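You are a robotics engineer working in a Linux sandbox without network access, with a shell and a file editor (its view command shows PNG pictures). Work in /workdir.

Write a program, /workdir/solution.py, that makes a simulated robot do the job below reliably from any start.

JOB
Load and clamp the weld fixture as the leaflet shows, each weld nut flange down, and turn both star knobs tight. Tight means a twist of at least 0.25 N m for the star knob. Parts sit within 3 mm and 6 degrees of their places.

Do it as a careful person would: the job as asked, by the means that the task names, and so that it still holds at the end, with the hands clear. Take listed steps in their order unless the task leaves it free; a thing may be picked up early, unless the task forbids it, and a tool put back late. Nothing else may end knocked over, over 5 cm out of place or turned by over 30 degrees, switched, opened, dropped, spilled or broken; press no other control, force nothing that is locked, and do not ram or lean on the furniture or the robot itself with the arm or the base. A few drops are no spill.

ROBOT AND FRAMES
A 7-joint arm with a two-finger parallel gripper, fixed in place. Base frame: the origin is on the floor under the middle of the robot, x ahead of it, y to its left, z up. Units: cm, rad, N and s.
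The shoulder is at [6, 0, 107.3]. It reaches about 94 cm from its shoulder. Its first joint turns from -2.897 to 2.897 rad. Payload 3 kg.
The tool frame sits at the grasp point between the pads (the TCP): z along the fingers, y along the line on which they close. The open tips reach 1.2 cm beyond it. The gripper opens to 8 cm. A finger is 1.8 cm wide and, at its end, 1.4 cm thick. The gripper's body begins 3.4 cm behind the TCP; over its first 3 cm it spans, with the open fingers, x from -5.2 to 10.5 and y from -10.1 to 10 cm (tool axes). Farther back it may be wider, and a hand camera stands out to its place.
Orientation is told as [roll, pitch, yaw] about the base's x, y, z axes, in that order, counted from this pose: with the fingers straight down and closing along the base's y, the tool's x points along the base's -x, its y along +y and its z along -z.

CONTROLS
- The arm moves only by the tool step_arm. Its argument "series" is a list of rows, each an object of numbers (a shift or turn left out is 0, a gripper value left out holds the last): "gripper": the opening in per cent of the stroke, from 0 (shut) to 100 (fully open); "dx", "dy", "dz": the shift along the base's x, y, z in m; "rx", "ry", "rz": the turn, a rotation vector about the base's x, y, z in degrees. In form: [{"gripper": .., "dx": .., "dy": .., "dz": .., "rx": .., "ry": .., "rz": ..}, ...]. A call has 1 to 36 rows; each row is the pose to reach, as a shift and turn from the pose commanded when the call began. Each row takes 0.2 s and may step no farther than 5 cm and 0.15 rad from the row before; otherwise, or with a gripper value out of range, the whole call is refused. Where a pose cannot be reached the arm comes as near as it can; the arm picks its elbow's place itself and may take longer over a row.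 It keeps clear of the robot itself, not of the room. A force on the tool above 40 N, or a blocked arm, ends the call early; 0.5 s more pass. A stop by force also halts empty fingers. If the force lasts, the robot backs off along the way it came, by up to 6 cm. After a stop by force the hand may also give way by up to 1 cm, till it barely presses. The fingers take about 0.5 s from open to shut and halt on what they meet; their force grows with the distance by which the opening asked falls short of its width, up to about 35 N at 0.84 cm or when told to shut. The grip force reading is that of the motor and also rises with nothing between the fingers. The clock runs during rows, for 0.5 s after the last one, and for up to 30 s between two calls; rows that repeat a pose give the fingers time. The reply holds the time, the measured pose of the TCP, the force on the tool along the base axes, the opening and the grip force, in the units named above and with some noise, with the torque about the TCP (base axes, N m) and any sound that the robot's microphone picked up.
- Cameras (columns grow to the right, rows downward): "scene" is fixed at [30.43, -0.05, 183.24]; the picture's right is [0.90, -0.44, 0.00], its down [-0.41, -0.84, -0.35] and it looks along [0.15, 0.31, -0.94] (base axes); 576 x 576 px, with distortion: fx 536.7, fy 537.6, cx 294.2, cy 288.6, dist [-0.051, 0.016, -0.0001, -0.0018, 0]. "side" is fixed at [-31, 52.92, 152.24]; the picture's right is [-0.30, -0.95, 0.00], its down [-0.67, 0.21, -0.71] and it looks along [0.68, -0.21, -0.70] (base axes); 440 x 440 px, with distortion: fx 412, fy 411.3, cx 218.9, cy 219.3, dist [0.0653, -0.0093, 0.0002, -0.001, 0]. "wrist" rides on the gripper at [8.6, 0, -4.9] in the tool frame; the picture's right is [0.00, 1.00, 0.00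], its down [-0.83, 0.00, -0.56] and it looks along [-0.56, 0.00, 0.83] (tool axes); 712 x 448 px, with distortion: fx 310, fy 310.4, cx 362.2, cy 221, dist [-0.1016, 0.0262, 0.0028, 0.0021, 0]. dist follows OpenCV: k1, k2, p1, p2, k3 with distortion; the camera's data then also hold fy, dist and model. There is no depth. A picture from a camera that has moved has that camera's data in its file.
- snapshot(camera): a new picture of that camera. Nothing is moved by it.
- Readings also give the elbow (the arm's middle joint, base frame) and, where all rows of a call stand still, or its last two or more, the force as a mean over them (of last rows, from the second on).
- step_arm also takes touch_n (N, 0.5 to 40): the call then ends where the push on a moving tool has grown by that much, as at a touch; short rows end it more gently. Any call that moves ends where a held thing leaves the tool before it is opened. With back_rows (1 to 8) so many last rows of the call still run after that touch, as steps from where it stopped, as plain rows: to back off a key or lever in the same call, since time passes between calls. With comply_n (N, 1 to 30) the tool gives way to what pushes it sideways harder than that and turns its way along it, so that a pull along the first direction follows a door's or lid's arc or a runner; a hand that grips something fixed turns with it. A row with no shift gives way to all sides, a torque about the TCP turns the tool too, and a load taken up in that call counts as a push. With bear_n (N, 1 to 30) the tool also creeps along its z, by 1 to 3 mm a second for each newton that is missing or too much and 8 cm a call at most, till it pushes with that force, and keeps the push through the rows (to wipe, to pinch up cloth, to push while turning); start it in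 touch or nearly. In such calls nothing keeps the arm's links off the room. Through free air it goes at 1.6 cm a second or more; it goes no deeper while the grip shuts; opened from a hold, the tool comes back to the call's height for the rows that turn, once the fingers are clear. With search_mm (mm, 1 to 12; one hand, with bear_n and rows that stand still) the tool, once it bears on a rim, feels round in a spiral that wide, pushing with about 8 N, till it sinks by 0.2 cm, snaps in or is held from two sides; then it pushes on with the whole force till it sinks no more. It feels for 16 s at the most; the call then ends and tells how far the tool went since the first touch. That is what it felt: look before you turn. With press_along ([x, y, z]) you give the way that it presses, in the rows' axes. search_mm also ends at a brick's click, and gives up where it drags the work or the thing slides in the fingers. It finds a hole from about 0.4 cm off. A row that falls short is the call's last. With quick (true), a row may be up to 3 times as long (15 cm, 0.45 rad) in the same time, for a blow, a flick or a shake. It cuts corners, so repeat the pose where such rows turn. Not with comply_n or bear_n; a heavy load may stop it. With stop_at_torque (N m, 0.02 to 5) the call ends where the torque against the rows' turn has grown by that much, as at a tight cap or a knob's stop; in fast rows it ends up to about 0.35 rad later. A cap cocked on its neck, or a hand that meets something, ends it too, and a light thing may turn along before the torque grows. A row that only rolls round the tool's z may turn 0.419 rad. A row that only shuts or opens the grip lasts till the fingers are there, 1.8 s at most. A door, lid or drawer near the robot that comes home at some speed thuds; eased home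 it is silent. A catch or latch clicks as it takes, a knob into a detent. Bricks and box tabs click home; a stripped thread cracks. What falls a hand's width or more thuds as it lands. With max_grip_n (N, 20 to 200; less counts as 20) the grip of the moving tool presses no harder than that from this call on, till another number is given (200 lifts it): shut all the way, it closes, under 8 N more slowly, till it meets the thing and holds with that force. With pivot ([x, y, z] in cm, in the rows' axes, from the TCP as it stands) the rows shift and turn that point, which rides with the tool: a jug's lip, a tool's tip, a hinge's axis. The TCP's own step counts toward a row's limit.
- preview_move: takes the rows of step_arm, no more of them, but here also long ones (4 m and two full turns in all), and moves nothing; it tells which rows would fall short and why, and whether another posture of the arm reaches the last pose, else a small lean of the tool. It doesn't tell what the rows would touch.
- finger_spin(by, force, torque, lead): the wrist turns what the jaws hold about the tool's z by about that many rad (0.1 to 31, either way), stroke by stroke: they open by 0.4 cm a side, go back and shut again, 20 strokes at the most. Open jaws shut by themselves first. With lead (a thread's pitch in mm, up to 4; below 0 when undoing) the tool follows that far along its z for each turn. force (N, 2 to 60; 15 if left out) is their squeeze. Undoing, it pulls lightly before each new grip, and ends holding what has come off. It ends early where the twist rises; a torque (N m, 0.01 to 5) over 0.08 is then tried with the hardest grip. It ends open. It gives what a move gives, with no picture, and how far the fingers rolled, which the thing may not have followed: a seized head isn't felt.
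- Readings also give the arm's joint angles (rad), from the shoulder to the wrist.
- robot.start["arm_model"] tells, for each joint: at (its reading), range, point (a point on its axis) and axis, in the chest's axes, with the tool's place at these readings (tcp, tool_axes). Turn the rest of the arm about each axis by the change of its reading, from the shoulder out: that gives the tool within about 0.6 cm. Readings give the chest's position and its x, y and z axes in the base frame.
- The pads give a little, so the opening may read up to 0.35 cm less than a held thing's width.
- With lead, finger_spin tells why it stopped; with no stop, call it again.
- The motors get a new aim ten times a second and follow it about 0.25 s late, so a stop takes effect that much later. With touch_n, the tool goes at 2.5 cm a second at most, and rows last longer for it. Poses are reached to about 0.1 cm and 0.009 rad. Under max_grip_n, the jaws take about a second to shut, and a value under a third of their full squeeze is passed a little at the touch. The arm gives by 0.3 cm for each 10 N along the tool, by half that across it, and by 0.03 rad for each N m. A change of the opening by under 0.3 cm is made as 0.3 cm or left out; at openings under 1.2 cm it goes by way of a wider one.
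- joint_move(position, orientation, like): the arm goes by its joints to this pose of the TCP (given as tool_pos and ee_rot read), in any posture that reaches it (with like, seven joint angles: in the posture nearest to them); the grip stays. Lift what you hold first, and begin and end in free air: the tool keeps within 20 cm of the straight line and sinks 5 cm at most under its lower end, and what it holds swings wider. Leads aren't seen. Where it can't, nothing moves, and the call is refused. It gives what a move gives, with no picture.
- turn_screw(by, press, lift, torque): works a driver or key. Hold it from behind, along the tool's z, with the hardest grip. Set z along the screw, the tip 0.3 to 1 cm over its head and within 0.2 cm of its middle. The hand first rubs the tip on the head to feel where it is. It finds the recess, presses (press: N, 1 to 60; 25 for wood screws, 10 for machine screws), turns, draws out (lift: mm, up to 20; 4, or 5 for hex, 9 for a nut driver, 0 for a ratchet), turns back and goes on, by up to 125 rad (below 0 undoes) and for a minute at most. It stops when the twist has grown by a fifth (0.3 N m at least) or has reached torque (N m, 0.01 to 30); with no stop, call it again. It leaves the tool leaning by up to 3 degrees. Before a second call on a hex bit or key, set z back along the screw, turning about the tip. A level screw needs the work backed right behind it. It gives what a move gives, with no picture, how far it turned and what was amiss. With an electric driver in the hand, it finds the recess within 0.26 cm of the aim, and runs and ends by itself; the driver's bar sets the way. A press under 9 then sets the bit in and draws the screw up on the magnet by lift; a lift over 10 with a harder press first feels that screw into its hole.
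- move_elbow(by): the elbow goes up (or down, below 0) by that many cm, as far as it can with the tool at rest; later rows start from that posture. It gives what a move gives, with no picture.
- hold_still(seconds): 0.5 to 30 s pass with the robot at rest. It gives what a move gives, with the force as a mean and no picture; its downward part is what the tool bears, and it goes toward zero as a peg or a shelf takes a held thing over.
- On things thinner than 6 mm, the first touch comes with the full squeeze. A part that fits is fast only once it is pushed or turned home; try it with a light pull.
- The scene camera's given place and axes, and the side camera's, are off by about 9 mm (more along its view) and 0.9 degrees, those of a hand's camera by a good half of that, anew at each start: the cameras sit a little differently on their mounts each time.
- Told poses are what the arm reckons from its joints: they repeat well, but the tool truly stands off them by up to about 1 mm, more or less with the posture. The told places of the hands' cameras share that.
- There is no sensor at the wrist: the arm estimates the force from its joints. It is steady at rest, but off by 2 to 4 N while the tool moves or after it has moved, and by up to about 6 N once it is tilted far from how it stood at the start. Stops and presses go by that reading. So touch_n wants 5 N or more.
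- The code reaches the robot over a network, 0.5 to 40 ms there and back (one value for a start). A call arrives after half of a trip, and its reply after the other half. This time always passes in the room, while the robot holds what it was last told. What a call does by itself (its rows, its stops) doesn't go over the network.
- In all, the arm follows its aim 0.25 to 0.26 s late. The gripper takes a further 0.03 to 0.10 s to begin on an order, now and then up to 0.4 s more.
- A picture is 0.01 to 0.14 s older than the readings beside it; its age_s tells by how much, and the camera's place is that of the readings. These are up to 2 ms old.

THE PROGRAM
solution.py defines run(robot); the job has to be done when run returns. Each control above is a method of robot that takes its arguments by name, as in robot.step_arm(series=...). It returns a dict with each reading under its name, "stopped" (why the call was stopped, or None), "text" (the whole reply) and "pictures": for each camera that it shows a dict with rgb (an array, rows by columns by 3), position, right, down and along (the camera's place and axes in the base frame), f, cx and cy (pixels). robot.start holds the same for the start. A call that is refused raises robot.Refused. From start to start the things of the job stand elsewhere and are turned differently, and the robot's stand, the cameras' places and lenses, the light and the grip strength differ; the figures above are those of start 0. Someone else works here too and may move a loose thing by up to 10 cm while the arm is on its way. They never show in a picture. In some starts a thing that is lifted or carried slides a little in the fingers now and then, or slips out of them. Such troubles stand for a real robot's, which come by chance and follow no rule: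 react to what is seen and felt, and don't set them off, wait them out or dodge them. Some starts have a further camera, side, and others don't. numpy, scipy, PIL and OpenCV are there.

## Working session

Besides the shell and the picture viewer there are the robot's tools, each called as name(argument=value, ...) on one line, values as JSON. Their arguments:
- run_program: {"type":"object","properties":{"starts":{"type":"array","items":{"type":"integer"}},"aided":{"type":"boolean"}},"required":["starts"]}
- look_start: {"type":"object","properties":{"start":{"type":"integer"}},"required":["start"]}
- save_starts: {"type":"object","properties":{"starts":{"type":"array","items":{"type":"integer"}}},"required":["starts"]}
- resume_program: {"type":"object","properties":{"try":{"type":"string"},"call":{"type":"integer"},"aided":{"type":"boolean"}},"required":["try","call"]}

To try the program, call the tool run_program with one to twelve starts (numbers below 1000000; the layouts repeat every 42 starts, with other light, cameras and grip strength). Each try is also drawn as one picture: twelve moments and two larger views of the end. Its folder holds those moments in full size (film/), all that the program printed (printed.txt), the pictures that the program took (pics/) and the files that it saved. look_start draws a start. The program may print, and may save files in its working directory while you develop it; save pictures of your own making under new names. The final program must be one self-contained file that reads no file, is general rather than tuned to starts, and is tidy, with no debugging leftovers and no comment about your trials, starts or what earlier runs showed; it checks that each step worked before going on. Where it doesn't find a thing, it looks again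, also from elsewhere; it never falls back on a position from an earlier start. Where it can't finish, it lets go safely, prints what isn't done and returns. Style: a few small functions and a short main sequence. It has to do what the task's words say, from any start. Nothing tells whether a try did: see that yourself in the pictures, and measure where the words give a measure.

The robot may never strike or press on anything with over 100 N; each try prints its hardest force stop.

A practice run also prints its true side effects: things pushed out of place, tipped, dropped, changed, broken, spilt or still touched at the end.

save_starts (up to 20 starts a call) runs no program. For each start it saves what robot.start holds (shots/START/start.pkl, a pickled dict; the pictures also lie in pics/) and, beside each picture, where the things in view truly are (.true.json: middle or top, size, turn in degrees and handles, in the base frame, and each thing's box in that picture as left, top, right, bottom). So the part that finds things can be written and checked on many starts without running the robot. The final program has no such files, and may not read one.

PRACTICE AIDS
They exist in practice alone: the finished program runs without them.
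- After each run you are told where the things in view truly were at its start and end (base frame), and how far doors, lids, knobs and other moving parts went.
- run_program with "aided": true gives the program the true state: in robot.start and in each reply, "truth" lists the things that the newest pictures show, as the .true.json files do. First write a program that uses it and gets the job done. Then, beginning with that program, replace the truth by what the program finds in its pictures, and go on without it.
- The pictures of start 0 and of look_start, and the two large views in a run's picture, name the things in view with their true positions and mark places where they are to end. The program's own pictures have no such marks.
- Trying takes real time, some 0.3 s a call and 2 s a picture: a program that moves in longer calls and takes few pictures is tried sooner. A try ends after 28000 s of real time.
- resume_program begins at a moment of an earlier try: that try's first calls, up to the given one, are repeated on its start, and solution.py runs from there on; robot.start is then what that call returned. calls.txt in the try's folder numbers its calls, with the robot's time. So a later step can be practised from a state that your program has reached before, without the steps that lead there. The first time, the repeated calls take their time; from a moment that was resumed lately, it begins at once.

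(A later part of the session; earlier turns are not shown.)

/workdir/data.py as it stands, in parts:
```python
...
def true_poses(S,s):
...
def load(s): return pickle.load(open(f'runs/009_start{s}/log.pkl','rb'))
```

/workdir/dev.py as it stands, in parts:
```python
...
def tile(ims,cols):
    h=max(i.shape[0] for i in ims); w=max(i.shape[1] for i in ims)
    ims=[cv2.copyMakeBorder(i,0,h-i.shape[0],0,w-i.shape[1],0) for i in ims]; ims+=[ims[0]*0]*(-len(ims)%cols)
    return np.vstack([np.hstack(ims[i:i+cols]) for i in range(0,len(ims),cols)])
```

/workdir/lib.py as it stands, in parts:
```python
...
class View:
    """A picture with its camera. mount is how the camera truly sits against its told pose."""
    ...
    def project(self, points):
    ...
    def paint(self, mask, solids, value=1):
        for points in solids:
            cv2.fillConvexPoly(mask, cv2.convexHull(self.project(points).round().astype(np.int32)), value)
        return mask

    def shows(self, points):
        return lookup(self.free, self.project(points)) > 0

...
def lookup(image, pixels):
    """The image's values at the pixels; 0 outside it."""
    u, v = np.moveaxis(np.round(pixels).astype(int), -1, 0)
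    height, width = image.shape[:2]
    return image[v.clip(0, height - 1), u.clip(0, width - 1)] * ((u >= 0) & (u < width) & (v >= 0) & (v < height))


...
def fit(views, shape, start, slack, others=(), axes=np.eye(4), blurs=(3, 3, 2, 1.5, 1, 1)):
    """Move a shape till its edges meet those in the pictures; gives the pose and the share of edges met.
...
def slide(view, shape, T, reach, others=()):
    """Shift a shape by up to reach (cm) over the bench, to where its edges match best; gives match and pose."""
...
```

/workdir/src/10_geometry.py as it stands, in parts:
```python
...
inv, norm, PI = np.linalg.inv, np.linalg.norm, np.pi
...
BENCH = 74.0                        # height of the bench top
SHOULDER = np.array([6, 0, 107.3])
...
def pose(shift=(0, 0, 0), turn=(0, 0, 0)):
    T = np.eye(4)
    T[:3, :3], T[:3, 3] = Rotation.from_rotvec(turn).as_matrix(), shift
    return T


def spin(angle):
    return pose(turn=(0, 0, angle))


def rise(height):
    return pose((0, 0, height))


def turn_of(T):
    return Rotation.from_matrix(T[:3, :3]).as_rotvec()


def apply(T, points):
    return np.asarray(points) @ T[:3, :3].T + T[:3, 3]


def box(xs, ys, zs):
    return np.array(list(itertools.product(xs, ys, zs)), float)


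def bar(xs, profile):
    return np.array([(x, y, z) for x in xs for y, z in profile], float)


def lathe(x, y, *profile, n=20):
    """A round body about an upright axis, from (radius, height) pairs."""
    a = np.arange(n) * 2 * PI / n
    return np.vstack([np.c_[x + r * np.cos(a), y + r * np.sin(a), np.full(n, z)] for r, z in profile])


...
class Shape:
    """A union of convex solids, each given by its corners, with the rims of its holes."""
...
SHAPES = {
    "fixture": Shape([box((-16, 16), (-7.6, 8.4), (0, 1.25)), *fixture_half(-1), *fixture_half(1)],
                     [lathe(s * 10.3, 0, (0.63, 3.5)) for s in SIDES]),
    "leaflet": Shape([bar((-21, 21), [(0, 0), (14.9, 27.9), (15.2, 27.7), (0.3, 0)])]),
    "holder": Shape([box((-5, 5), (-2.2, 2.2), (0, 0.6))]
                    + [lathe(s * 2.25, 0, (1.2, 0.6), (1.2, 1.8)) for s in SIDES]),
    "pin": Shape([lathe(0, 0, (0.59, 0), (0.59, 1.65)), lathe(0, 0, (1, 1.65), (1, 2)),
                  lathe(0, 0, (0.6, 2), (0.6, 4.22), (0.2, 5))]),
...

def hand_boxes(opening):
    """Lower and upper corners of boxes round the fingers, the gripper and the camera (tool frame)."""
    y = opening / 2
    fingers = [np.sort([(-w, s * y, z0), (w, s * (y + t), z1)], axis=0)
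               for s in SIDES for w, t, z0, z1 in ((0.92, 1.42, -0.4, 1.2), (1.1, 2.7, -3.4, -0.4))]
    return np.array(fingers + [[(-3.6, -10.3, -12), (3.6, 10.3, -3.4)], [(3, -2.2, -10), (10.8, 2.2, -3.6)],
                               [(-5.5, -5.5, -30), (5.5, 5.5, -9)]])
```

View /workdir/v/a.png

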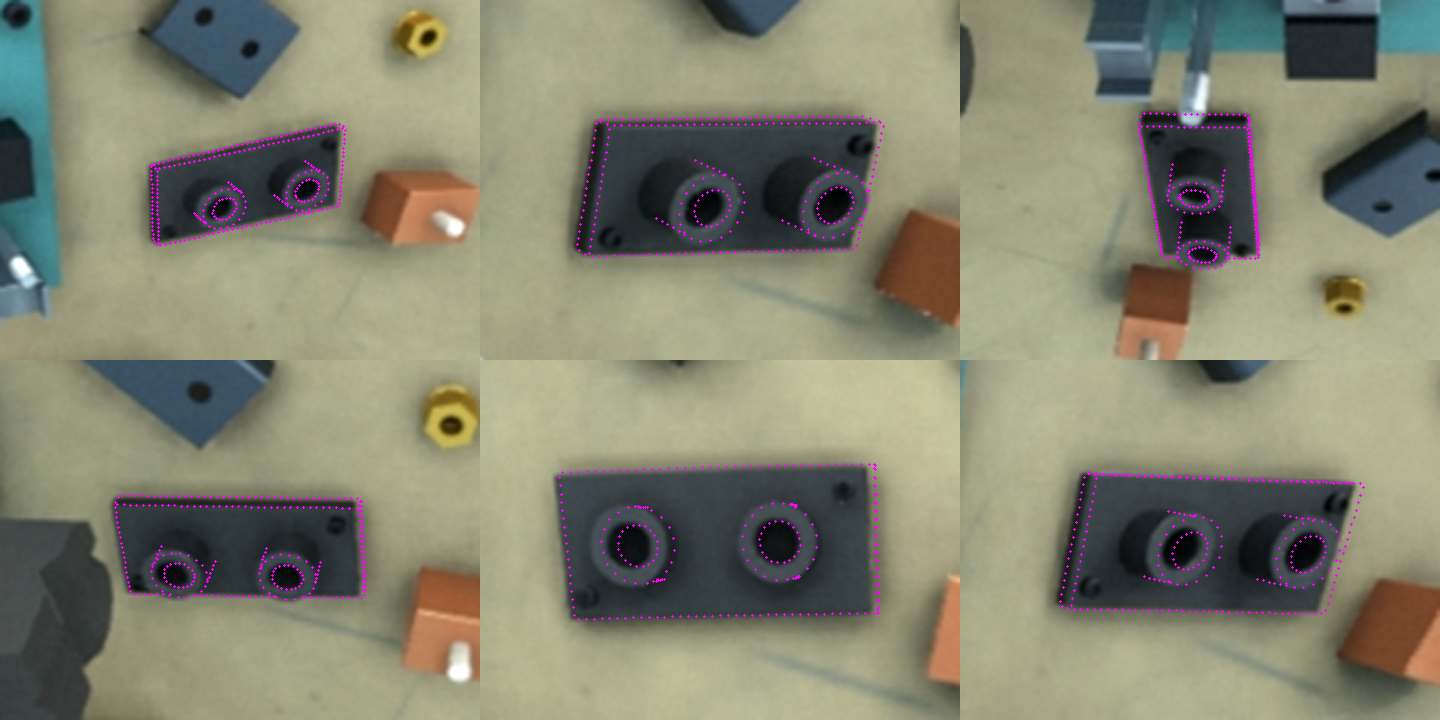

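```bash
cd /workdir && python - <<'EOF'
p='src/10_geometry.py'; s=open(p).read()
a=s.index('    "leaflet": Shape'); b=s.index('    "pin": Shape')
s=s[:a]+'''    "holder": Shape([box((-30.8, -21.4), (3.25, 7.65), (0, 0.6))]
                    + [lathe(x, 5.45, (1.1, 0.6), (1.1, 2)) for x in (-28.25, -23.95)]),
    "leaflet": Shape([bar((-21, 21), [(0, 0), (0, 0.4), (15.8, 27.8), (15.8, 0)])]),
'''+s[b:]
s=s.replace('''def hand_boxes''','''@dataclass(eq=False)
class Thing:
    kind: str
    pose: np.ndarray
    loose: bool = True

    @property
    def shape(self):
        return SHAPES[self.kind]

    @property
    def middle(self):
        return apply(self.pose, self.shape.middle)

    @property
    def solids(self):
        return [apply(self.pose, points) for points in self.shape.solids]


def hand_boxes''')
open(p,'w').write(s)
EOF
cat > src/25_find.py <<'EOF'


# ---------------------------------------------------------------- finding things

KINDS = {"steel": ("pillar", "doubler", "cleat", "pin"), "brass": ("strap", "bracket", "nut"),
         "copper": ("block",), "red": ("knob",)}
COLOUR = {kind: colour for colour, kinds in KINDS.items() for kind in kinds}
PERIOD = dict(pillar=PI, doubler=PI, block=PI, nut=PI / 3, knob=PI / 3, pin=PI / 6,
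              strap=2 * PI, bracket=2 * PI, cleat=2 * PI)       # turns that leave a part as it was
CELL = 0.4
GRID = np.dstack(np.meshgrid(np.arange(-64, 64, CELL), np.arange(-36, 36, CELL), [0]))


def colour_masks(view, fixture):
    """Which pixels have each of the parts' colours, judged against the bench beside the fixture."""
    r, g, b = np.moveaxis(np.log(cv2.GaussianBlur(view.rgb, (0, 0), 1) + 6), 2, 0)
    bench = (abs(r - g) < 0.2) & (b - g < -0.03) & (b - g > -0.4) & (g > 4) & (view.free > 0)
    red, blue, light = (c - np.median(c[bench]) if bench.any() else c for c in (r - g, b - g, g))
    return {"steel": (red > -0.48) & (red < 0.05) & ((blue - red > 0.23) | (light < -1)),
            "brass": blue < -0.3, "copper": (red > 0.2) & (red < 0.62) & (blue > -0.42) & (blue < 0.02),
            "red": (red > 0.6) & (blue > -0.4), "bench": (abs(red) < 0.1) & (abs(blue) < 0.1)}


def covered(view, things, margin):
    mask = view.paint(np.zeros_like(view.free), [points for thing in things for points in thing.solids])
    return cv2.dilate(mask, np.ones((2 * margin + 1,) * 2)) > 0


def agreement(views, thing, others):
    """How well the thing's colour fills its outline, and ends there (0 to 1)."""
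    inside, outside = [[]], [[]]
    for view in views:
        rest = (view.free > 0) & ~covered(view, others, 2)
        colour = view.colours[COLOUR[thing.kind]]
        inside.append(colour[covered(view, [thing], 0) & rest])
        outside.append(colour[covered(view, [thing], 6) & ~covered(view, [thing], 2) & rest])
    inside, outside = np.concatenate(inside), np.concatenate(outside)
    return (inside.sum() + 5) / (len(inside) + 10) * (1 - outside.sum() / (len(outside) + 10))


def resting_poses(kind, seed, yaw, tumbled):
    """The ways in which a part may stand, or else lie, with its middle over the seed."""
    shape = SHAPES[kind]
    tips = [(0, 0, 0)]
    if tumbled:
        tips = ([(0.45, 0, 0), (1.45, 0, 0)] if kind == "pin" else
                [(PI, 0, 0), (PI / 2, 0, 0), (-PI / 2, 0, 0), (0, PI / 2, 0), (0, -PI / 2, 0)])
    period = 2 * PI if tumbled else PERIOD[kind]
    for tip, turn in itertools.product(tips, np.arange(0, period - 0.01, PI if kind == "pillar" else PI / 8)):
        T = spin(yaw + turn) @ pose(turn=tip) @ pose(-shape.middle)
        yield pose((*seed[:2], BENCH - apply(T, shape.corners)[:, 2].min())) @ T


def identify(views, kinds, seed, yaw, others, tumbled):
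    """The part that explains the pictures round the seed best, with its score."""
    found = []
    for kind in kinds:
        shape = SHAPES[kind]
        slack = (1, 1, 0.4, 0.2, 0.2, 0.3) if tumbled or kind == "pin" else (1, 1, 0.03, 0.005, 0.005, 0.3)
        starts = [slide(views[0], shape, T, 1.2 + shape.radius / 4, others)
                  for T in resting_poses(kind, seed, yaw, tumbled)]
        for _, start in sorted(starts, key=lambda s: -s[0])[:4]:
            T, score = fit(views, shape, start, slack, others, blurs=(3, 2, 1.5, 1))
            found.append((score, Thing(kind, T)))
    best = [max((f for f in found if f[1].kind == kind), key=lambda f: f[0]) for kind in kinds]
    return max(((score * agreement(views, thing, others), thing) for score, thing in best), key=lambda f: f[0])


def strange_cells(views, colour, points, known):
    """Which of the points have the colour in all pictures where no known thing accounts for it."""
    hits = seen = 0
    for view in views:
        rest = (view.free > 0) & ~covered(view, known, 3)
        pixels = view.project(points)
        hits, seen = hits + lookup(view.colours[colour] & rest, pixels), seen + lookup(rest, pixels)
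    return (hits > 0.7 * seen) & (hits >= 2)


def find_parts(views, known, area):
    """The parts that the pictures show besides the known things; area tells which points to search."""
    fixture, found = known[0], []
    for colour, height in [*itertools.product(KINDS, [0.6]), ("steel", 3.2)]:
        points = apply(fixture.pose @ rise(height), GRID.reshape(-1, 3))
        todo = area(points)
        while True:
            todo[todo] = strange_cells(views, colour, points[todo], known + [thing for _, thing in found])
            mask = cv2.morphologyEx(todo.reshape(GRID.shape[:2]).astype(np.uint8), cv2.MORPH_CLOSE, np.ones((4, 4)))
            depth = cv2.distanceTransform(mask, cv2.DIST_L2, 5)
            if depth.max() < 1.3:
                break
            labels = cv2.connectedComponents((depth > 0.75 * depth.max()).astype(np.uint8))[1].ravel()
            ridge = points[labels == labels[depth.argmax()]]
            seed = ridge.mean(0)
            along = np.linalg.svd(ridge - seed, full_matrices=False)[2][0]
            near = sorted((v for v in views if v.shows([seed])[0]), key=lambda v: norm(v.camera[:3, 3] - seed))[:3]
            others = known + [thing for _, thing in found]
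            for tumbled in (False, True) if near else ():
                score, thing = identify(near, KINDS[colour], seed, np.arctan2(along[1], along[0]), others, tumbled)
                print('   ', colour, apply(inv(fixture.pose), seed).round(1), tumbled, thing.kind, round(score, 2))
                if score > 0.4:
                    found.append((score, thing))
                    break
            todo &= (norm(points - seed, axis=1) > 1.2) & (labels != labels[depth.argmax()])
    return sorted(found, key=lambda f: -f[0])


def find_leaflet(views, fixture):
    shape = SHAPES["leaflet"]
    starts = [slide(views[0], shape, fixture.pose @ pose((x, y, 0), (0, 0, yaw)), 3, [fixture])
              for x in range(-20, 21, 4) for y in range(8, 29, 4) for yaw in (-0.09, 0, 0.09)]
    fits = [fit(views, shape, T, (3, 3, 0.05, 0.002, 0.002, 0.1), [fixture], blurs=(6, 3, 2, 1.5))
            for _, T in sorted(starts, key=lambda s: -s[0])[:8]]
    return Thing("leaflet", max(fits, key=lambda f: f[1])[0], loose=False)
EOF
cat > tfind.py <<'EOF'
import sys,time,os
os.system('cat src/10* src/20* src/25* > lib.py')
import lib as S,numpy as np,cv2,data,dev
from lib import *
for s in map(int,sys.argv[1:]) if sys.argv[1:] else data.STARTS:
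    d=data.load(s); F=d['F']; V=[S.View(o['pictures']['wrist'],d['mount'],op) for tag,o,op in d['log']]
    t0=time.time(); fx=Thing('fixture',F); lf=find_leaflet(V,fx); t1=time.time()
    for v in V: v.colours=colour_masks(v,fx)
    Fi=inv(F)
    area=lambda P: (apply(Fi,P)[:,1]>-28)&(norm(P[:,:2]-SHOULDER[:2],axis=1)<93)
    found=find_parts(V,[fx,Thing('holder',F),lf],area)
    tp=data.true_poses(S,s); out=[]
    for sc,t in found:
        c=[(norm(apply(T,t.shape.middle)-t.middle),i) for i,(k,T,_) in enumerate(tp) if k==t.kind]
        if not c or min(c)[0]>1: out.append(f'EXTRA {t.kind} {sc:.2f} {apply(Fi,t.middle).round(1)}'); continue
        e,i=min(c); k,T,tt=tp.pop(i); r=turn_of(inv(T)@t.pose); yaw=np.arctan2((inv(T)@t.pose)[1,0],(inv(T)@t.pose)[0,0])
        yaw=(yaw+PERIOD[k]/2)%PERIOD[k]-PERIOD[k]/2; tilt=np.degrees(np.arccos(t.pose[2,2]))
        out.append(f'{k} {sc:.2f} e{e:.2f}'+(f' YAW{np.degrees(yaw):.0f}' if abs(yaw)>.05 and k!='pin' else '')+(f' tilt{tilt:.0f}' if tilt>3 else ''))
    print(s,f'{t1-t0:.1f}s {time.time()-t1:.1f}s',(Fi@lf.pose)[:2,3].round(1),'|'.join(out),'MISSING' if tp else '',[(k,apply(Fi,T[:3,3]).round(1)) for k,T,_ in tp])
EOF
python tfind.py 3 8 36
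```

```text
    steel [ 18.7 -17.9   0.6] False doubler 0.13
    steel [ 18.7 -17.9   0.6] True doubler 0.12
    steel [-49.6  -9.7   0.6] False doubler 0.58
    steel [-46.5  -1.1   0.6] False doubler 0.67
    steel [  4.6 -13.2   0.6] False pillar 0.57
    steel [ 37.6 -15.8   0.6] False cleat 0.64
    steel [47.4  3.9  0.6] False cleat 0.39
    steel [47.4  3.9  0.6] True cleat 0.2
    steel [-20.4 -26.7   0.6] False pillar 0.23
    steel [-20.4 -26.7   0.6] True pillar 0.24
    steel [-40.4 -26.8   0.6] False pillar 0.16
    steel [-40.4 -26.8   0.6] True pillar 0.18
    steel [ 18.1 -26.6   0.6] False pillar 0.24
    steel [ 18.1 -26.6   0.6] True pillar 0.21
    steel [ 38.9 -26.6   0.6] False pillar 0.26
    steel [ 38.9 -26.6   0.6] True pillar 0.24
    steel [ 36.2 -26.8   0.6] False pillar 0.29
    steel [ 36.2 -26.8   0.6] True pillar 0.29
    steel [47.2  2.7  0.6] False cleat 0.45
    steel [-31.  -26.8   0.6] False pillar 0.21
    steel [-31.  -26.8   0.6] True pillar 0.24
    steel [  3.4 -26.8   0.6] False pillar 0.12
    steel [  3.4 -26.8   0.6] True doubler 0.07
    steel [  5.8 -26.8   0.6] False pillar 0.11
    steel [  5.8 -26.8   0.6] True cleat 0.07
    steel [ 28.6 -26.8   0.6] False pillar 0.24
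    steel [ 28.6 -26.8   0.6] True pillar 0.24
    brass [48.1 14.   0.6] False bracket 0.57
    brass [24.   2.7  0.6] False strap 0.76
    brass [35.7  3.6  0.6] False strap 0.81
    brass [-18.2  -3.6   0.6] False nut 0.58
    brass [-37.  -15.    0.6] False nut 0.57
    brass [-31.   15.6   0.6] False nut 0.44
    brass [-37.4  16.6   0.6] False nut 0.5
    copper [-30.3 -17.    0.6] False block 0.52
    red [39.4 -6.6  0.6] False knob 0.64
    red [29.5 14.2  0.6] False knob 0.64
    steel [ -9.2 -26.4   3.2] False pillar 0.15
    steel [ -9.2 -26.4   3.2] True doubler 0.14
    steel [-13.  -26.4   3.2] False pillar 0.27
    steel [-13.  -26.4   3.2] True pillar 0.27
    steel [-15.  -26.4   3.2] False pillar 0.27
    steel [-15.  -26.4   3.2] True pillar 0.24
    steel [ -5.  -26.4   3.2] False pillar 0.12
    steel [ -5.  -26.4   3.2] True cleat 0.08
    steel [ -6.8 -26.4   3.2] False doubler 0.08
    steel [ -6.8 -26.4   3.2] True cleat 0.06
    steel [ 13.  -26.4   3.2] False pillar 0.25
    steel [ 13.  -26.4   3.2] True doubler 0.09
    steel [  8.8 -26.4   3.2] False pillar 0.13
    steel [  8.8 -26.4   3.2] True cleat 0.06
    steel [  6.8 -26.4   3.2] False pillar 0.13
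    steel [  6.8 -26.4   3.2] True cleat 0.08
    steel [ 17.6 -26.4   3.2] False pillar 0.23
    steel [ 17.6 -26.4   3.2] True pillar 0.2
    steel [ 15.8 -26.4   3.2] False pillar 0.25
    steel [ 15.8 -26.4   3.2] True pillar 0.24
    steel [-22.4 -26.6   3.2] False pillar 0.22
    steel [-22.4 -26.6   3.2] True pillar 0.23
    steel [ 24.5 -26.4   3.2] False pillar 0.23
    steel [ 24.5 -26.4   3.2] True pillar 0.24
    steel [-10.6 -26.4   3.2] False doubler 0.06
    steel [-10.6 -26.4   3.2] True doubler 0.09
    steel [  1.4 -26.6   3.2] False pillar 0.13
    steel [  1.4 -26.6   3.2] True doubler 0.07
    steel [ 11.4 -26.6   3.2] False cleat 0.05
    steel [ 11.4 -26.6   3.2] True doubler 0.1
    steel [ 33.8 -26.    3.2] False pillar 0.29
    steel [ 33.8 -26.    3.2] True pillar 0.28
    steel [ 38.8 -26.    3.2] False doubler 0.1
    steel [ 38.8 -26.    3.2] True cleat 0.18
    steel [-28.6 -26.6   3.2] False pin 0.06
    steel [-28.6 -26.6   3.2] True cleat 0.1
    steel [-18.  -26.8   3.2] False doubler 0.06
    steel [-18.  -26.8   3.2] True doubler 0.07
    steel [ -3.  -26.8   3.2] False pillar 0.14
    steel [ -3.  -26.8   3.2] True doubler 0.07
    steel [ 14.8 -26.8   3.2] False cleat 0.07
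    steel [ 14.8 -26.8   3.2] True doubler 0.08
    steel [ 19.6 -26.8   3.2] False doubler 0.09
    steel [ 19.6 -26.8   3.2] True cleat 0.1
    steel [ 23.  -26.4   3.2] False pillar 0.23
    steel [ 23.  -26.4   3.2] True pillar 0.25
    steel [ 28.2 -26.4   3.2] False pillar 0.24
    steel [ 28.2 -26.4   3.2] True pillar 0.23
    steel [-31.6 -26.    3.2] False pin 0.06
    steel [-31.6 -26.    3.2] True cleat 0.07
    steel [ 32.4 -26.    3.2] False doubler 0.1
    steel [ 32.4 -26.    3.2] True cleat 0.13
3 1.4s 103.6s [-2.9  9.3] strap 0.81 e0.14|strap 0.76 e0.07|doubler 0.67 e0.09|cleat 0.64 e0.08|knob 0.64 e0.03|EXTRA knob 0.64 [38.4 -7.   0.9]|doubler 0.58 e0.17|nut 0.58 e0.13|bracket 0.57 e0.07|nut 0.57 e0.07|pillar 0.57 e0.10|block 0.52 e0.10|nut 0.50 e0.16 YAW-3|cleat 0.45 e0.09|nut 0.44 e0.15 MISSING [('pin', array([-40.1,  -3.3,  -0. ])), ('pin', array([-22.2, -11.7,  -0. ]))]
    steel [ -3.5 -15.2   0.6] False pillar 0.74
    steel [-18.8   9.    0.6] False doubler 0.72
    steel [-23.4  17.4   0.6] False doubler 0.69
    steel [30.8 16.4  0.6] False cleat 0.62
    steel [21.8 12.9  0.6] False cleat 0.59
    steel [ -1.8 -26.6   0.6] False pillar 0.14
    steel [ -1.8 -26.6   0.6] True doubler 0.07
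    steel [-40.  -26.8   0.6] False doubler 0.13
    steel [-40.  -26.8   0.6] True cleat 0.23
    steel [-25.6 -26.8   0.6] False doubler 0.06
    steel [-25.6 -26.8   0.6] True doubler 0.12
    steel [-22.6 -26.8   0.6] False pillar 0.24
    steel [-22.6 -26.8   0.6] True pillar 0.22
    steel [  6.2 -26.8   0.6] False pillar 0.12
    steel [  6.2 -26.8   0.6] True cleat 0.08
    steel [ 31.  -26.8   0.6] False pillar 0.23
    steel [ 31.  -26.8   0.6] True pillar 0.24
    brass [44.5  1.2  0.6] False bracket 0.56
    brass [28.8 -6.6  0.6] False strap 0.87
    brass [35.4  8.8  0.6] False strap 0.81
    brass [-23.4 -20.2   0.6] False nut 0.66
    brass [-17.   -2.9   0.6] False nut 0.79
    brass [-34.7   2.6   0.6] False nut 0.58
    brass [-46.4   5.    0.6] False nut 0.61
    copper [-32.8 -17.2   0.6] False block 0.7
    red [ 28.8 -19.    0.6] False knob 0.66
    red [ 17.  -21.    0.6] False knob 0.7
    steel [-13.4 -26.4   3.2] False pillar 0.19
    steel [-13.4 -26.4   3.2] True pillar 0.15
    steel [-21.4 -26.4   3.2] False pillar 0.23
    steel [-21.4 -26.4   3.2] True pillar 0.21
    steel [-25.4 -26.4   3.2] False pillar 0.23
    steel [-25.4 -26.4   3.2] True pillar 0.21
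    steel [-27.4 -26.4   3.2] False pillar 0.21
    steel [-27.4 -26.4   3.2] True pillar 0.2
    steel [-17.  -26.4   3.2] False pillar 0.26
    steel [-17.  -26.4   3.2] True pillar 0.2
    steel [-18.8 -26.4   3.2] False doubler 0.05
    steel [-18.8 -26.4   3.2] True doubler 0.1
    steel [ -5.  -26.4   3.2] False pillar 0.13
    steel [ -5.  -26.4   3.2] True pin 0.07
    steel [ -8.8 -26.4   3.2] False pillar 0.18
    steel [ -8.8 -26.4   3.2] True pillar 0.11
    steel [-10.6 -26.4   3.2] False pillar 0.18
    steel [-10.6 -26.4   3.2] True pillar 0.11
    steel [ -0.8 -26.4   3.2] False pillar 0.14
    steel [ -0.8 -26.4   3.2] True cleat 0.08
    steel [ -2.4 -26.4   3.2] False doubler 0.07
    steel [ -2.4 -26.4   3.2] True doubler 0.05
    steel [ 12.2 -26.4   3.2] False pillar 0.19
    steel [ 12.2 -26.4   3.2] True pillar 0.15
    steel [  7.4 -26.4   3.2] False pillar 0.3
    steel [  7.4 -26.4   3.2] True pillar 0.26
    steel [  5.  -26.4   3.2] False pillar 0.18
    steel [  5.  -26.4   3.2] True pillar 0.14
    steel [ 10.2 -26.4   3.2] False pillar 0.19
    steel [ 10.2 -26.4   3.2] True pillar 0.13
    steel [ 17.4 -26.4   3.2] False pillar 0.2
    steel [ 17.4 -26.4   3.2] True pillar 0.19
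    steel [ 15.2 -26.4   3.2] False pillar 0.19
    steel [ 15.2 -26.4   3.2] True pillar 0.14
    steel [ 20.2 -26.4   3.2] False pillar 0.3
    steel [ 20.2 -26.4   3.2] True pillar 0.3
    steel [-23.  -26.4   3.2] False cleat 0.06
    steel [-23.  -26.4   3.2] True doubler 0.11
    steel [-14.8 -26.4   3.2] False cleat 0.04
    steel [-14.8 -26.4   3.2] True doubler 0.07
    steel [ -6.6 -26.4   3.2] False cleat 0.04
    steel [ -6.6 -26.4   3.2] True doubler 0.12
    steel [  2.4 -26.6   3.2] False pillar 0.14
    steel [  2.4 -26.6   3.2] True doubler 0.09
    steel [-32.7 -26.2   3.2] False pillar 0.23
    steel [-32.7 -26.2   3.2] True pillar 0.23
    steel [ 25.9 -26.2   3.2] False pillar 0.26
    steel [ 25.9 -26.2   3.2] True pillar 0.22
    steel [-11.6 -26.8   3.2] False cleat 0.04
    steel [-11.6 -26.8   3.2] True doubler 0.08
    steel [  1.2 -26.8   3.2] False doubler 0.07
    steel [  1.2 -26.8   3.2] True doubler 0.09
    steel [  9.2 -26.8   3.2] False doubler 0.05
    steel [  9.2 -26.8   3.2] True pin 0.03
    steel [ 14.  -26.8   3.2] False doubler 0.05
    steel [ 14.  -26.8   3.2] True cleat 0.08
    steel [ 19.2 -26.8   3.2] False doubler 0.06
    steel [ 19.2 -26.8   3.2] True cleat 0.06
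    steel [-36.7 -26.3   3.2] False cleat 0.11
    steel [-36.7 -26.3   3.2] True cleat 0.18
    steel [ 22.4 -26.4   3.2] False cleat 0.07
    steel [ 22.4 -26.4   3.2] True doubler 0.11
8 1.4s 112.4s [ 1.9 20.8] strap 0.87 e0.10|strap 0.81 e0.02|nut 0.79 e0.06|pillar 0.74 e0.04|doubler 0.72 e0.08|knob 0.70 e0.11|block 0.70 e0.13|doubler 0.69 e0.04|nut 0.66 e0.12|EXTRA knob 0.66 [ 27.9 -19.3   1. ]|cleat 0.62 e0.07|nut 0.61 e0.14|cleat 0.59 e0.07|nut 0.58 e0.08|bracket 0.56 e0.04 MISSING [('pin', array([-36.3,   8.5,  -0. ])), ('pin', array([-27.6,   3.6,   0.6]))]
    steel [  1.2 -13.6   0.6] False pillar 0.58
    steel [-20.1  -2.2   0.6] False doubler 0.62
    steel [-45.3  10.4   0.6] False doubler 0.62
    steel [ 26.9 -18.6   0.6] False cleat 0.59
    steel [41.2 10.4  0.6] False cleat 0.56
    steel [  0.4 -26.4   0.6] False pillar 0.14
    steel [  0.4 -26.4   0.6] True doubler 0.06
    steel [-38.2 -26.6   0.6] False pillar 0.38
    steel [-38.2 -26.6   0.6] True pillar 0.43
    steel [-10.4 -26.6   0.6] False doubler 0.1
    steel [-10.4 -26.6   0.6] True doubler 0.11
    steel [ 11.7 -26.6   0.6] False pillar 0.19
    steel [ 11.7 -26.6   0.6] True pillar 0.21
    steel [ 40.6 -26.6   0.6] False cleat 0.11
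    steel [ 40.6 -26.6   0.6] True doubler 0.28
    steel [ 33.8 -26.4   0.6] False pillar 0.14
    steel [ 33.8 -26.4   0.6] True pillar 0.21
    steel [-20.  -26.8   0.6] False doubler 0.07
    steel [-20.  -26.8   0.6] True doubler 0.12
    steel [ -0.8 -26.8   0.6] False doubler 0.07
    steel [ -0.8 -26.8   0.6] True doubler 0.07
    steel [  2.4 -26.8   0.6] False doubler 0.06
    steel [  2.4 -26.8   0.6] True doubler 0.07
    steel [  5.  -26.8   0.6] False pillar 0.12
    steel [  5.  -26.8   0.6] True pillar 0.04
    steel [ 38.6 -26.8   0.6] False pillar 0.21
    steel [ 38.6 -26.8   0.6] True pillar 0.28
    steel [ 37.2 -26.4   0.6] False doubler 0.1
    steel [ 37.2 -26.4   0.6] True doubler 0.21
    steel [-9.8 -8.   0.6] False pin 0.24
    steel [-9.8 -8.   0.6] True pin 0.54
    brass [25.3  5.4  0.6] False bracket 0.52
    brass [18.6 -9.6  0.6] False strap 0.71
    brass [37.4 -9.   0.6] False strap 0.73
    brass [-17.8   6.4   0.6] False nut 0.58
    brass [-39.9  -5.9   0.6] False nut 0.48
    brass [-32.7  -5.5   0.6] False nut 0.55
    brass [-37.8 -10.7   0.6] False nut 0.56
    copper [-22.   12.9   0.6] False block 0.5
    red [ 46.  -16.8   0.6] False knob 0.57
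    red [ -4.8 -20.8   0.6] False knob 0.57
    steel [ -1.8 -26.3   3.2] False pillar 0.14
    steel [ -1.8 -26.3   3.2] True doubler 0.07
    steel [ -9.3 -26.2   3.2] False doubler 0.1
    steel [ -9.3 -26.2   3.2] True doubler 0.11
    steel [-13.3 -26.3   3.2] False pillar 0.16
    steel [-13.3 -26.3   3.2] True pillar 0.13
    steel [-15.8 -26.4   3.2] False pillar 0.13
    steel [-15.8 -26.4   3.2] True doubler 0.09
    steel [-10.8 -26.2   3.2] False cleat 0.05
    steel [-10.8 -26.2   3.2] True doubler 0.11
    steel [ -5.  -26.2   3.2] False pillar 0.11
    steel [ -5.  -26.2   3.2] True doubler 0.07
    steel [ -6.8 -26.2   3.2] False doubler 0.07
    steel [ -6.8 -26.2   3.2] True cleat 0.06
    steel [  7.4 -26.3   3.2] False pillar 0.08
    steel [  7.4 -26.3   3.2] True pillar 0.1
    steel [  2.9 -26.2   3.2] False pillar 0.12
    steel [  2.9 -26.2   3.2] True cleat 0.06
    steel [  1.  -26.2   3.2] False doubler 0.06
    steel [  1.  -26.2   3.2] True cleat 0.06
    steel [  5.4 -26.4   3.2] False pillar 0.11
    steel [  5.4 -26.4   3.2] True pillar 0.05
    steel [ 13.2 -26.4   3.2] False pillar 0.19
    steel [ 13.2 -26.4   3.2] True pillar 0.22
    steel [ 10.8 -26.4   3.2] False pillar 0.08
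    steel [ 10.8 -26.4   3.2] True doubler 0.11
    steel [ 16.  -26.4   3.2] False pillar 0.2
    steel [ 16.  -26.4   3.2] True pillar 0.37
    steel [ -2.8 -26.2   3.2] False cleat 0.06
    steel [ -2.8 -26.2   3.2] True pin 0.07
    steel [  9.6 -26.4   3.2] False doubler 0.06
    steel [  9.6 -26.4   3.2] True doubler 0.1
    steel [-17.9 -26.2   3.2] False pillar 0.04
    steel [-17.9 -26.2   3.2] True doubler 0.14
    steel [ 21.  -26.    3.2] False pillar 0.24
    steel [ 21.  -26.    3.2] True pillar 0.37
    steel [ 36.6 -26.    3.2] False pillar 0.22
    steel [ 36.6 -26.    3.2] True pillar 0.27
    steel [-11.6 -26.8   3.2] False doubler 0.07
    steel [-11.6 -26.8   3.2] True doubler 0.07
    steel [ -7.6 -26.8   3.2] False doubler 0.09
    steel [ -7.6 -26.8   3.2] True cleat 0.06
    steel [ -0.  -26.8   3.2] False doubler 0.06
    steel [ -0.  -26.8   3.2] True doubler 0.07
    steel [ 18.  -26.    3.2] False pin 0.07
    steel [ 18.  -26.    3.2] True cleat 0.18
    steel [ 33.4 -26.    3.2] False pillar 0.2
    steel [ 33.4 -26.    3.2] True pillar 0.29
    steel [-23.8 -16.    3.2] False pin 0.39
    steel [-23.8 -16.    3.2] True pin 0.27
36 1.4s 111.8s [ 5.6 17.8] strap 0.73 e0.08|strap 0.71 e0.09|doubler 0.62 e0.17|doubler 0.62 e0.05|cleat 0.59 e0.09|pillar 0.58 e0.02|nut 0.58 e0.10|knob 0.57 e0.11|EXTRA knob 0.57 [ 45.1 -17.2   1. ]|cleat 0.56 e0.07|nut 0.56 e0.14 YAW-15|nut 0.55 e0.06|pin 0.54 e0.13 tilt25|bracket 0.52 e0.02|block 0.50 e0.13|nut 0.48 e0.12 YAW6|EXTRA pillar 0.43 [-36.9 -26.9   1.7] MISSING [('pin', array([-25.2, -16.4,  -0. ]))]
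```

```bash
cd /workdir && cat > t2.py <<'EOF'
import lib as S,numpy as np,cv2,data,dev
from lib import *
ims=[]
for s in (3,8,26,10):
    d=data.load(s); F=d['F']; V=[S.View(o['pictures']['wrist'],d['mount'],op) for tag,o,op in d['log']]
    for k,T,t in data.true_poses(S,s):
        if k!='pin': continue
        row=[]
        for v in V:
            c=np.array([t['centre']])
            if v.shows(apply(T,SHAPES[k].corners)).all():
                u=tuple(v.project(c)[0].round()); 
                r, g, b = np.moveaxis(np.log(cv2.GaussianBlur(v.rgb, (0, 0), .7) + 6), 2, 0)
                bench = (abs(r - g) < 0.2) & (b - g < -0.03) & (b - g > -0.4) & (g > 4) & (v.free > 0)
                red, blue, light = (c - np.median(c[bench]) for c in (r - g, b - g, g))
                m=np.dstack([(blue-red>.23),(blue-red>.12),(light<-.55)]).astype(np.uint8)*255
                row.append(np.hstack([cv2.resize(cv2.getRectSubPix(x,(64,64),u),None,fx=2,fy=2,interpolation=0) for x in (v.rgb.astype(np.uint8)[...,::-1].copy(),m)]))
        ims+=(row+[row[0]*0]*6)[:6]
cv2.imwrite('v/a.png',dev.tile(ims,6))
EOF
python t2.py
```

```text
(no output)
```

View /workdir/v/a.png

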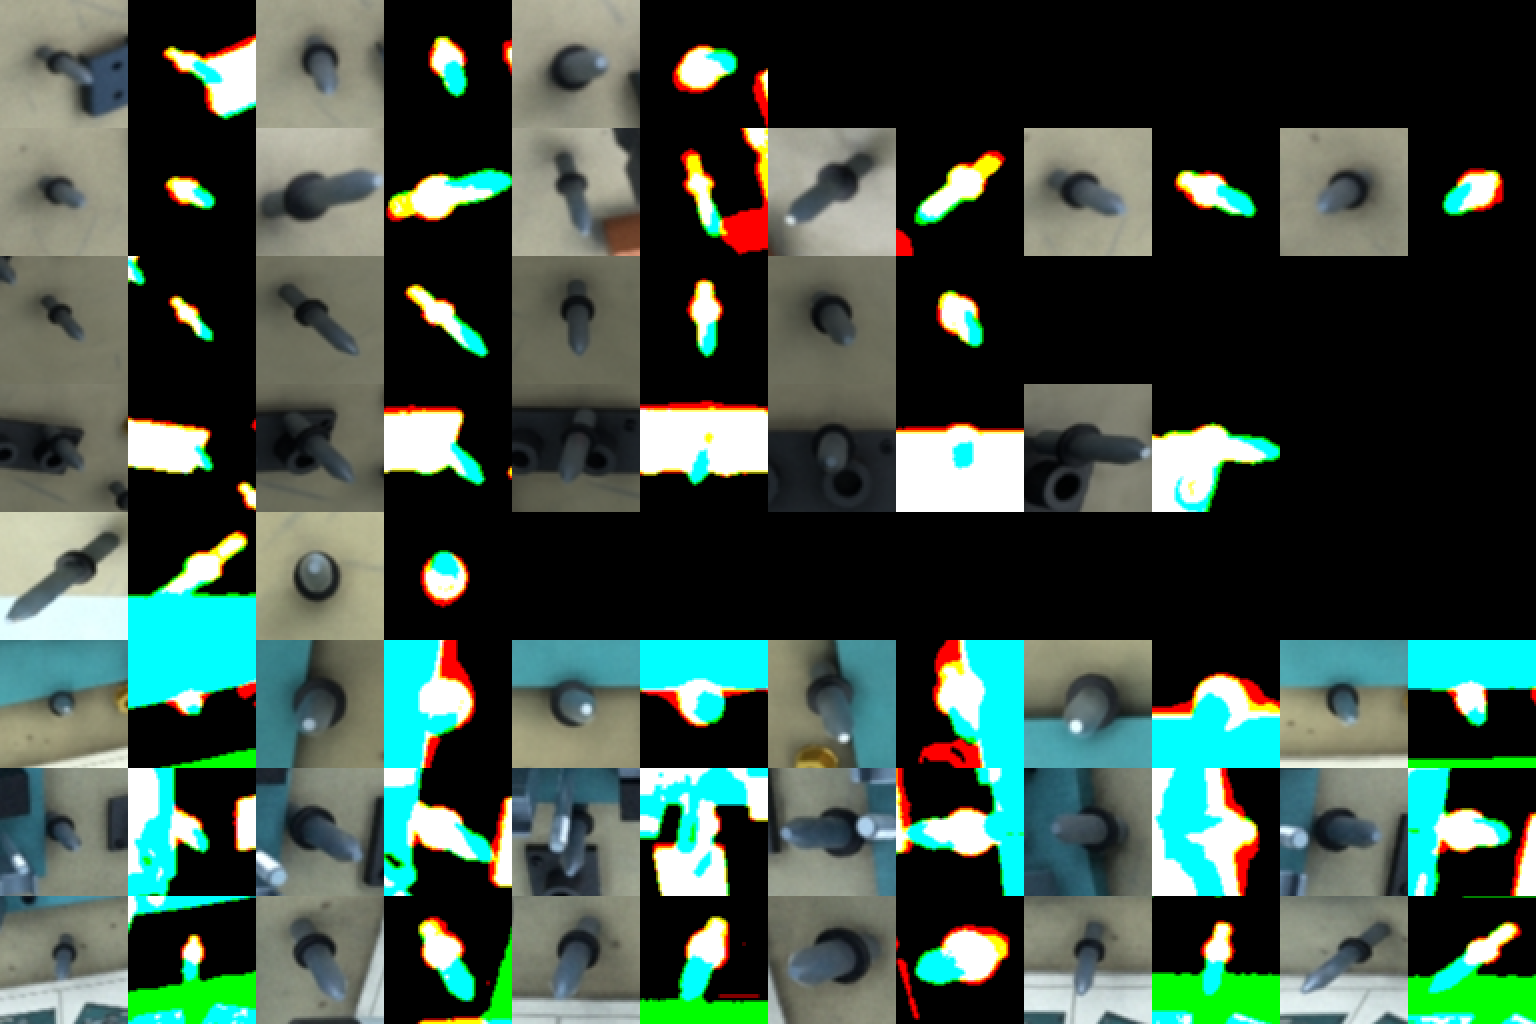

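```bash
cd /workdir && python - <<'EOF'
p='src/25_find.py'; s=open(p).read()
s=s.replace('((blue - red > 0.23) | (light < -1))','((blue - red > 0.14) | (light < -1))')
s=s.replace('("steel", 3.2)]','("steel", 1.8), ("steel", 3.2)]')
s=s.replace("                print('   ', colour, apply(inv(fixture.pose), seed).round(1), tumbled, thing.kind, round(score, 2))\n","                if score < 0.45: print('   ', colour, apply(inv(fixture.pose), seed).round(1), tumbled, thing.kind, round(score, 2))\n")
s=s.replace('''def find_parts(views, known, area):''','''def bench_top(views, known):
    """Which cells of the grid lie on the bench."""
    cells = strange_cells(views, "bench", apply(known[0].pose, GRID.reshape(-1, 3)), known)
    cells = cv2.morphologyEx(cells.reshape(GRID.shape[:2]).astype(np.uint8), cv2.MORPH_OPEN, np.ones((5, 5)))
    labels = cv2.connectedComponents(cells)[1]
    hull = cv2.convexHull(np.argwhere(labels == np.bincount(labels[cells > 0]).argmax())[:, ::-1])
    return cv2.erode(cv2.fillConvexPoly(np.zeros_like(cells), hull, 1), np.ones((5, 5))).ravel() > 0


def find_parts(views, known, area):''').replace('todo = area(points)','todo = area.copy()').replace('area tells which points to search','area tells which cells to search')
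open(p,'w').write(s)
p='tfind.py'; s=open(p).read()
s=s.replace("found=find_parts(V,[fx,Thing('holder',F),lf],area)","K=[fx,Thing('holder',F),lf]; area=bench_top(V,K); found=find_parts(V,K,area)")
s=s.replace("if not c or min(c)[0]>1: out","if not c and t.kind=='knob': continue\n        if not c or min(c)[0]>1: out").replace("for sc,t in found:","for sc,t in sorted(found,key=lambda f:(f[1].kind,min([norm(apply(T,f[1].shape.middle)-f[1].middle) for k,T,_ in tp]))):")
s=s.replace("e{e:.2f}'","'+(f' e{e:.2f}' if e>.2 else '')")
open(p,'w').write(s)
EOF
export OMP_NUM_THREADS=1 OPENBLAS_NUM_THREADS=1; python tfind.py 3 4 7 8 10 > a.txt & sleep 1; python tfind.py 13 14 26 33 36 > b.txt; wait; cat a.txt b.txt | cut -c1-420 | head -90
```

```text
    steel [ 18.  -17.8   0.6] False pillar 0.41
    steel [ -2.3 -12.    0.6] False doubler 0.15
    steel [ -2.3 -12.    0.6] True cleat 0.15
    steel [ -3.  -13.6   0.6] False doubler 0.26
    steel [ -3.  -13.6   0.6] True doubler 0.24
    steel [ -3.5 -11.7   0.6] False pin 0.12
    steel [ -3.5 -11.7   0.6] True cleat 0.24
    steel [ -1.6 -14.8   0.6] False doubler 0.19
    steel [ -1.6 -14.8   0.6] True doubler 0.24
    steel [ -4.4 -13.8   0.6] False doubler 0.14
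    steel [ -4.4 -13.8   0.6] True doubler 0.22
    steel [ -0.4 -11.6   0.6] False doubler 0.09
    steel [ -0.4 -11.6   0.6] True doubler 0.22
    steel [ -0.8 -12.8   0.6] False doubler 0.19
    steel [ -0.8 -12.8   0.6] True doubler 0.22
    brass [-31.   15.6   0.6] False nut 0.44
    steel [ -2.4 -12.    1.8] False doubler 0.15
    steel [ -2.4 -12.    1.8] True doubler 0.2
    steel [ -3.1 -12.6   1.8] False doubler 0.15
    steel [ -3.1 -12.6   1.8] True doubler 0.2
    steel [ -1.6 -14.    1.8] False doubler 0.17
    steel [ -1.6 -14.    1.8] True doubler 0.23
    steel [ -4.  -13.2   1.8] False doubler 0.17
    steel [ -4.  -13.2   1.8] True doubler 0.22
    steel [ -0.4 -10.8   1.8] False cleat 0.13
    steel [ -0.4 -10.8   1.8] True pin 0.15
    steel [ -3.6 -10.4   1.8] False pin 0.11
    steel [ -3.6 -10.4   1.8] True doubler 0.2
    steel [ -0.7 -11.7   3.2] False doubler 0.12
    steel [ -0.7 -11.7   3.2] True doubler 0.18
3 1.3s 50.4s [-2.9  9.3] block 0.52 |bracket 0.57 |cleat 0.61 |cleat 0.50 |doubler 0.69 |doubler 0.65 |knob 0.64 |nut 0.57 |nut 0.58 |nut 0.44 |nut 0.50  YAW-3|EXTRA pillar 0.41 [ 13.2 -17.    0.9]|pin 0.55 |pin 0.54 |strap 0.76 |strap 0.81  MISSING [('pillar', array([  9., -16.,  -0.]))]
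4 1.3s 12.2s [ 1.1 14.6] block 0.60 |bracket 0.52 |cleat 0.58 |cleat 0.65 |doubler 0.53 |doubler 0.72 |knob 0.63 |nut 0.59 |nut 0.57 |nut 0.64 |nut 0.61 |pillar 0.70 |pin 0.60 |pin 0.54 |strap 0.72 |strap 0.80  e0.25  []
7 1.4s 12.9s [-2.8 19. ] block 0.55 |bracket 0.71 |cleat 0.74 |cleat 0.79 |doubler 0.76 |doubler 0.77 |knob 0.74 |nut 0.62 |nut 0.64 |nut 0.60 |nut 0.73 |pillar 0.75 |pin 0.61 |pin 0.61 |strap 0.88 |strap 0.83  e0.21  []
    steel [-28.    4.    3.2] False pin 0.41
8 1.4s 11.5s [ 1.9 20.8] block 0.70 |bracket 0.56 |cleat 0.61 |cleat 0.68 |doubler 0.71 |doubler 0.73 |knob 0.70 |nut 0.79 |nut 0.58 |nut 0.66 |nut 0.61 |pillar 0.73 |pin 0.64 |pin 0.41  e0.36|strap 0.81 |strap 0.87   []
    steel [  6.6 -14.4   0.6] False pillar 0.13
    steel [  6.6 -14.4   0.6] True doubler 0.17
    steel [ -8.  -14.6   0.6] False pillar 0.31
    steel [ -8.  -14.6   0.6] True doubler 0.17
    steel [  3.8 -14.6   0.6] False doubler 0.06
    steel [  3.8 -14.6   0.6] True cleat 0.1
    steel [  9.9 -13.8   0.6] False doubler 0.09
    steel [  9.9 -13.8   0.6] True cleat 0.16
    steel [-13.8 -15.9   0.6] False doubler 0.1
    steel [-13.8 -15.9   0.6] True doubler 0.11
    steel [  8.7 -15.9   0.6] False doubler 0.07
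    steel [  8.7 -15.9   0.6] True cleat 0.13
    steel [-14.3 -13.1   0.6] False doubler 0.1
    steel [-14.3 -13.1   0.6] True doubler 0.14
    steel [  3.6 -24.    3.2] False pin 0.11
    steel [  3.6 -24.    3.2] True pin 0.14
    steel [ -9.  -23.2   3.2] False pin 0.16
    steel [ -9.  -23.2   3.2] True pin 0.17
    steel [  2.4 -23.2   3.2] False pin 0.17
    steel [  2.4 -23.2   3.2] True pin 0.14
10 1.2s 31.5s [-0.6 16.6] block 0.63 |bracket 0.75 |cleat 0.76 |cleat 0.71 |doubler 0.74 |doubler 0.70 |knob 0.67 |nut 0.75 |nut 0.65  YAW4|nut 0.57 |nut 0.73 |pillar 0.60 |pin 0.64 |pin 0.62 |strap 0.90 |strap 0.87   []
    steel [42.5 12.7  0.6] False cleat 0.43
    steel [  4.4 -22.9   3.2] False pin 0.05
    steel [  4.4 -22.9   3.2] True pin 0.17
13 1.3s 13.5s [ 1.7 17.6] block 0.46 |bracket 0.64 |cleat 0.43 |cleat 0.62 |doubler 0.54 |doubler 0.56  e0.24|knob 0.58  e0.27|nut 0.58 |nut 0.52 |nut 0.63  e0.21|nut 0.58  e0.21 YAW5|pillar 0.72 |pin 0.51 |pin 0.50 |strap 0.84 |strap 0.85   []
    brass [-27.4 -14.8   0.6] False nut 0.4
    brass [-27.4 -14.8   0.6] True nut 0.33
    copper [-38.4 -10.5   0.6] False block 0.45
14 1.3s 12.6s [-6.2 20. ] block 0.45  YAW3|bracket 0.47 |cleat 0.55 |cleat 0.57 |doubler 0.59 |doubler 0.62 |knob 0.59 |nut 0.54  YAW9|nut 0.53  YAW6|nut 0.61  e0.22|pillar 0.54 |pin 0.61 |pin 0.55 |strap 0.54 |strap 0.77  MISSING [('nut', array([-28.3, -15.3,  -0. ]))]
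    steel [-3.   9.6  0.6] False pin 0.31
    steel [  6.6 -23.8   3.2] False cleat 0.19
    steel [  6.6 -23.8   3.2] True cleat 0.16
    steel [  9.  -24.    3.2] False pin 0.04
    steel [  9.  -24.    3.2] True cleat 0.19
    steel [  5.2 -23.2   3.2] False cleat 0.17
    steel [  5.2 -23.2   3.2] True doubler 0.16
26 1.3s 20.0s [-0.7 15.9] block 0.69 |bracket 0.65 |cleat 0.69 |cleat 0.72 |doubler 0.81 |doubler 0.82 |knob 0.69 |nut 0.66 |nut 0.74 |nut 0.68 |nut 0.68 |pillar 0.72 |pin 0.62  tilt26|pin 0.55 |strap 0.80 |strap 0.88   []
    steel [-22.4 -17.2   0.6] False pin 0.33
    steel [-22.4 -17.2   0.6] True pin 0.27
    copper [-29.4 -18.6   0.6] False block 0.32
    copper [-29.4 -18.6   0.6] True block 0.26
    copper [-30.2 -20.    0.6] False block 0.31
    copper [-30.2 -20.    0.6] True block 0.24
    copper [-30.8 -18.4   0.6] False block 0.3
    copper [-30.8 -18.4   0.6] True block 0.14
    steel [-22.4 -17.3   1.8] False pin 0.33
    steel [-22.4 -17.3   1.8] True pin 0.27
    steel [  4.  -24.    3.2] False pin 0.03
    steel [  4.  -24.    3.2] True cleat 0.1
    steel [-22.  -17.6   3.2] False pin 0.31
    steel [-22.  -17.6   3.2] True pin 0.25
33 1.3s 21.4s [-10.4  16.5] bracket 0.68 |cleat 0.51 |doubler 0.63 |doubler 0.53  e0.29|knob 0.59 |nut 0.57 |nut 0.59  YAW-4|nut 0.60  e0.24|pillar 0.73 |pin 0.52  e0.31|strap 0.66 |strap 0.67  MISSING [('block', array([-29.8, -19.3,  -0.1])), ('pin', array([-22.6, -17.9,  -0.1])), ('cleat', array([43.1, -9.5, -0.1])), ('nut', array([-47.1, -13.8,  -0.1]))]
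    steel [-9.6 -8.   0.6] False pin 0.23
36 1.3s 12.3s [ 5.6 17.8] block 0.50 |bracket 0.52 |cleat 0.59 |cleat 0.61  YAW3|doubler 0.63 |doubler 0.64 |knob 0.57 |nut 0.55 |nut 0.58 |nut 0.48  YAW6|nut 0.56  YAW-15|pillar 0.61 |pin 0.57  tilt25|pin 0.46 |strap 0.73 |strap 0.71   []
```

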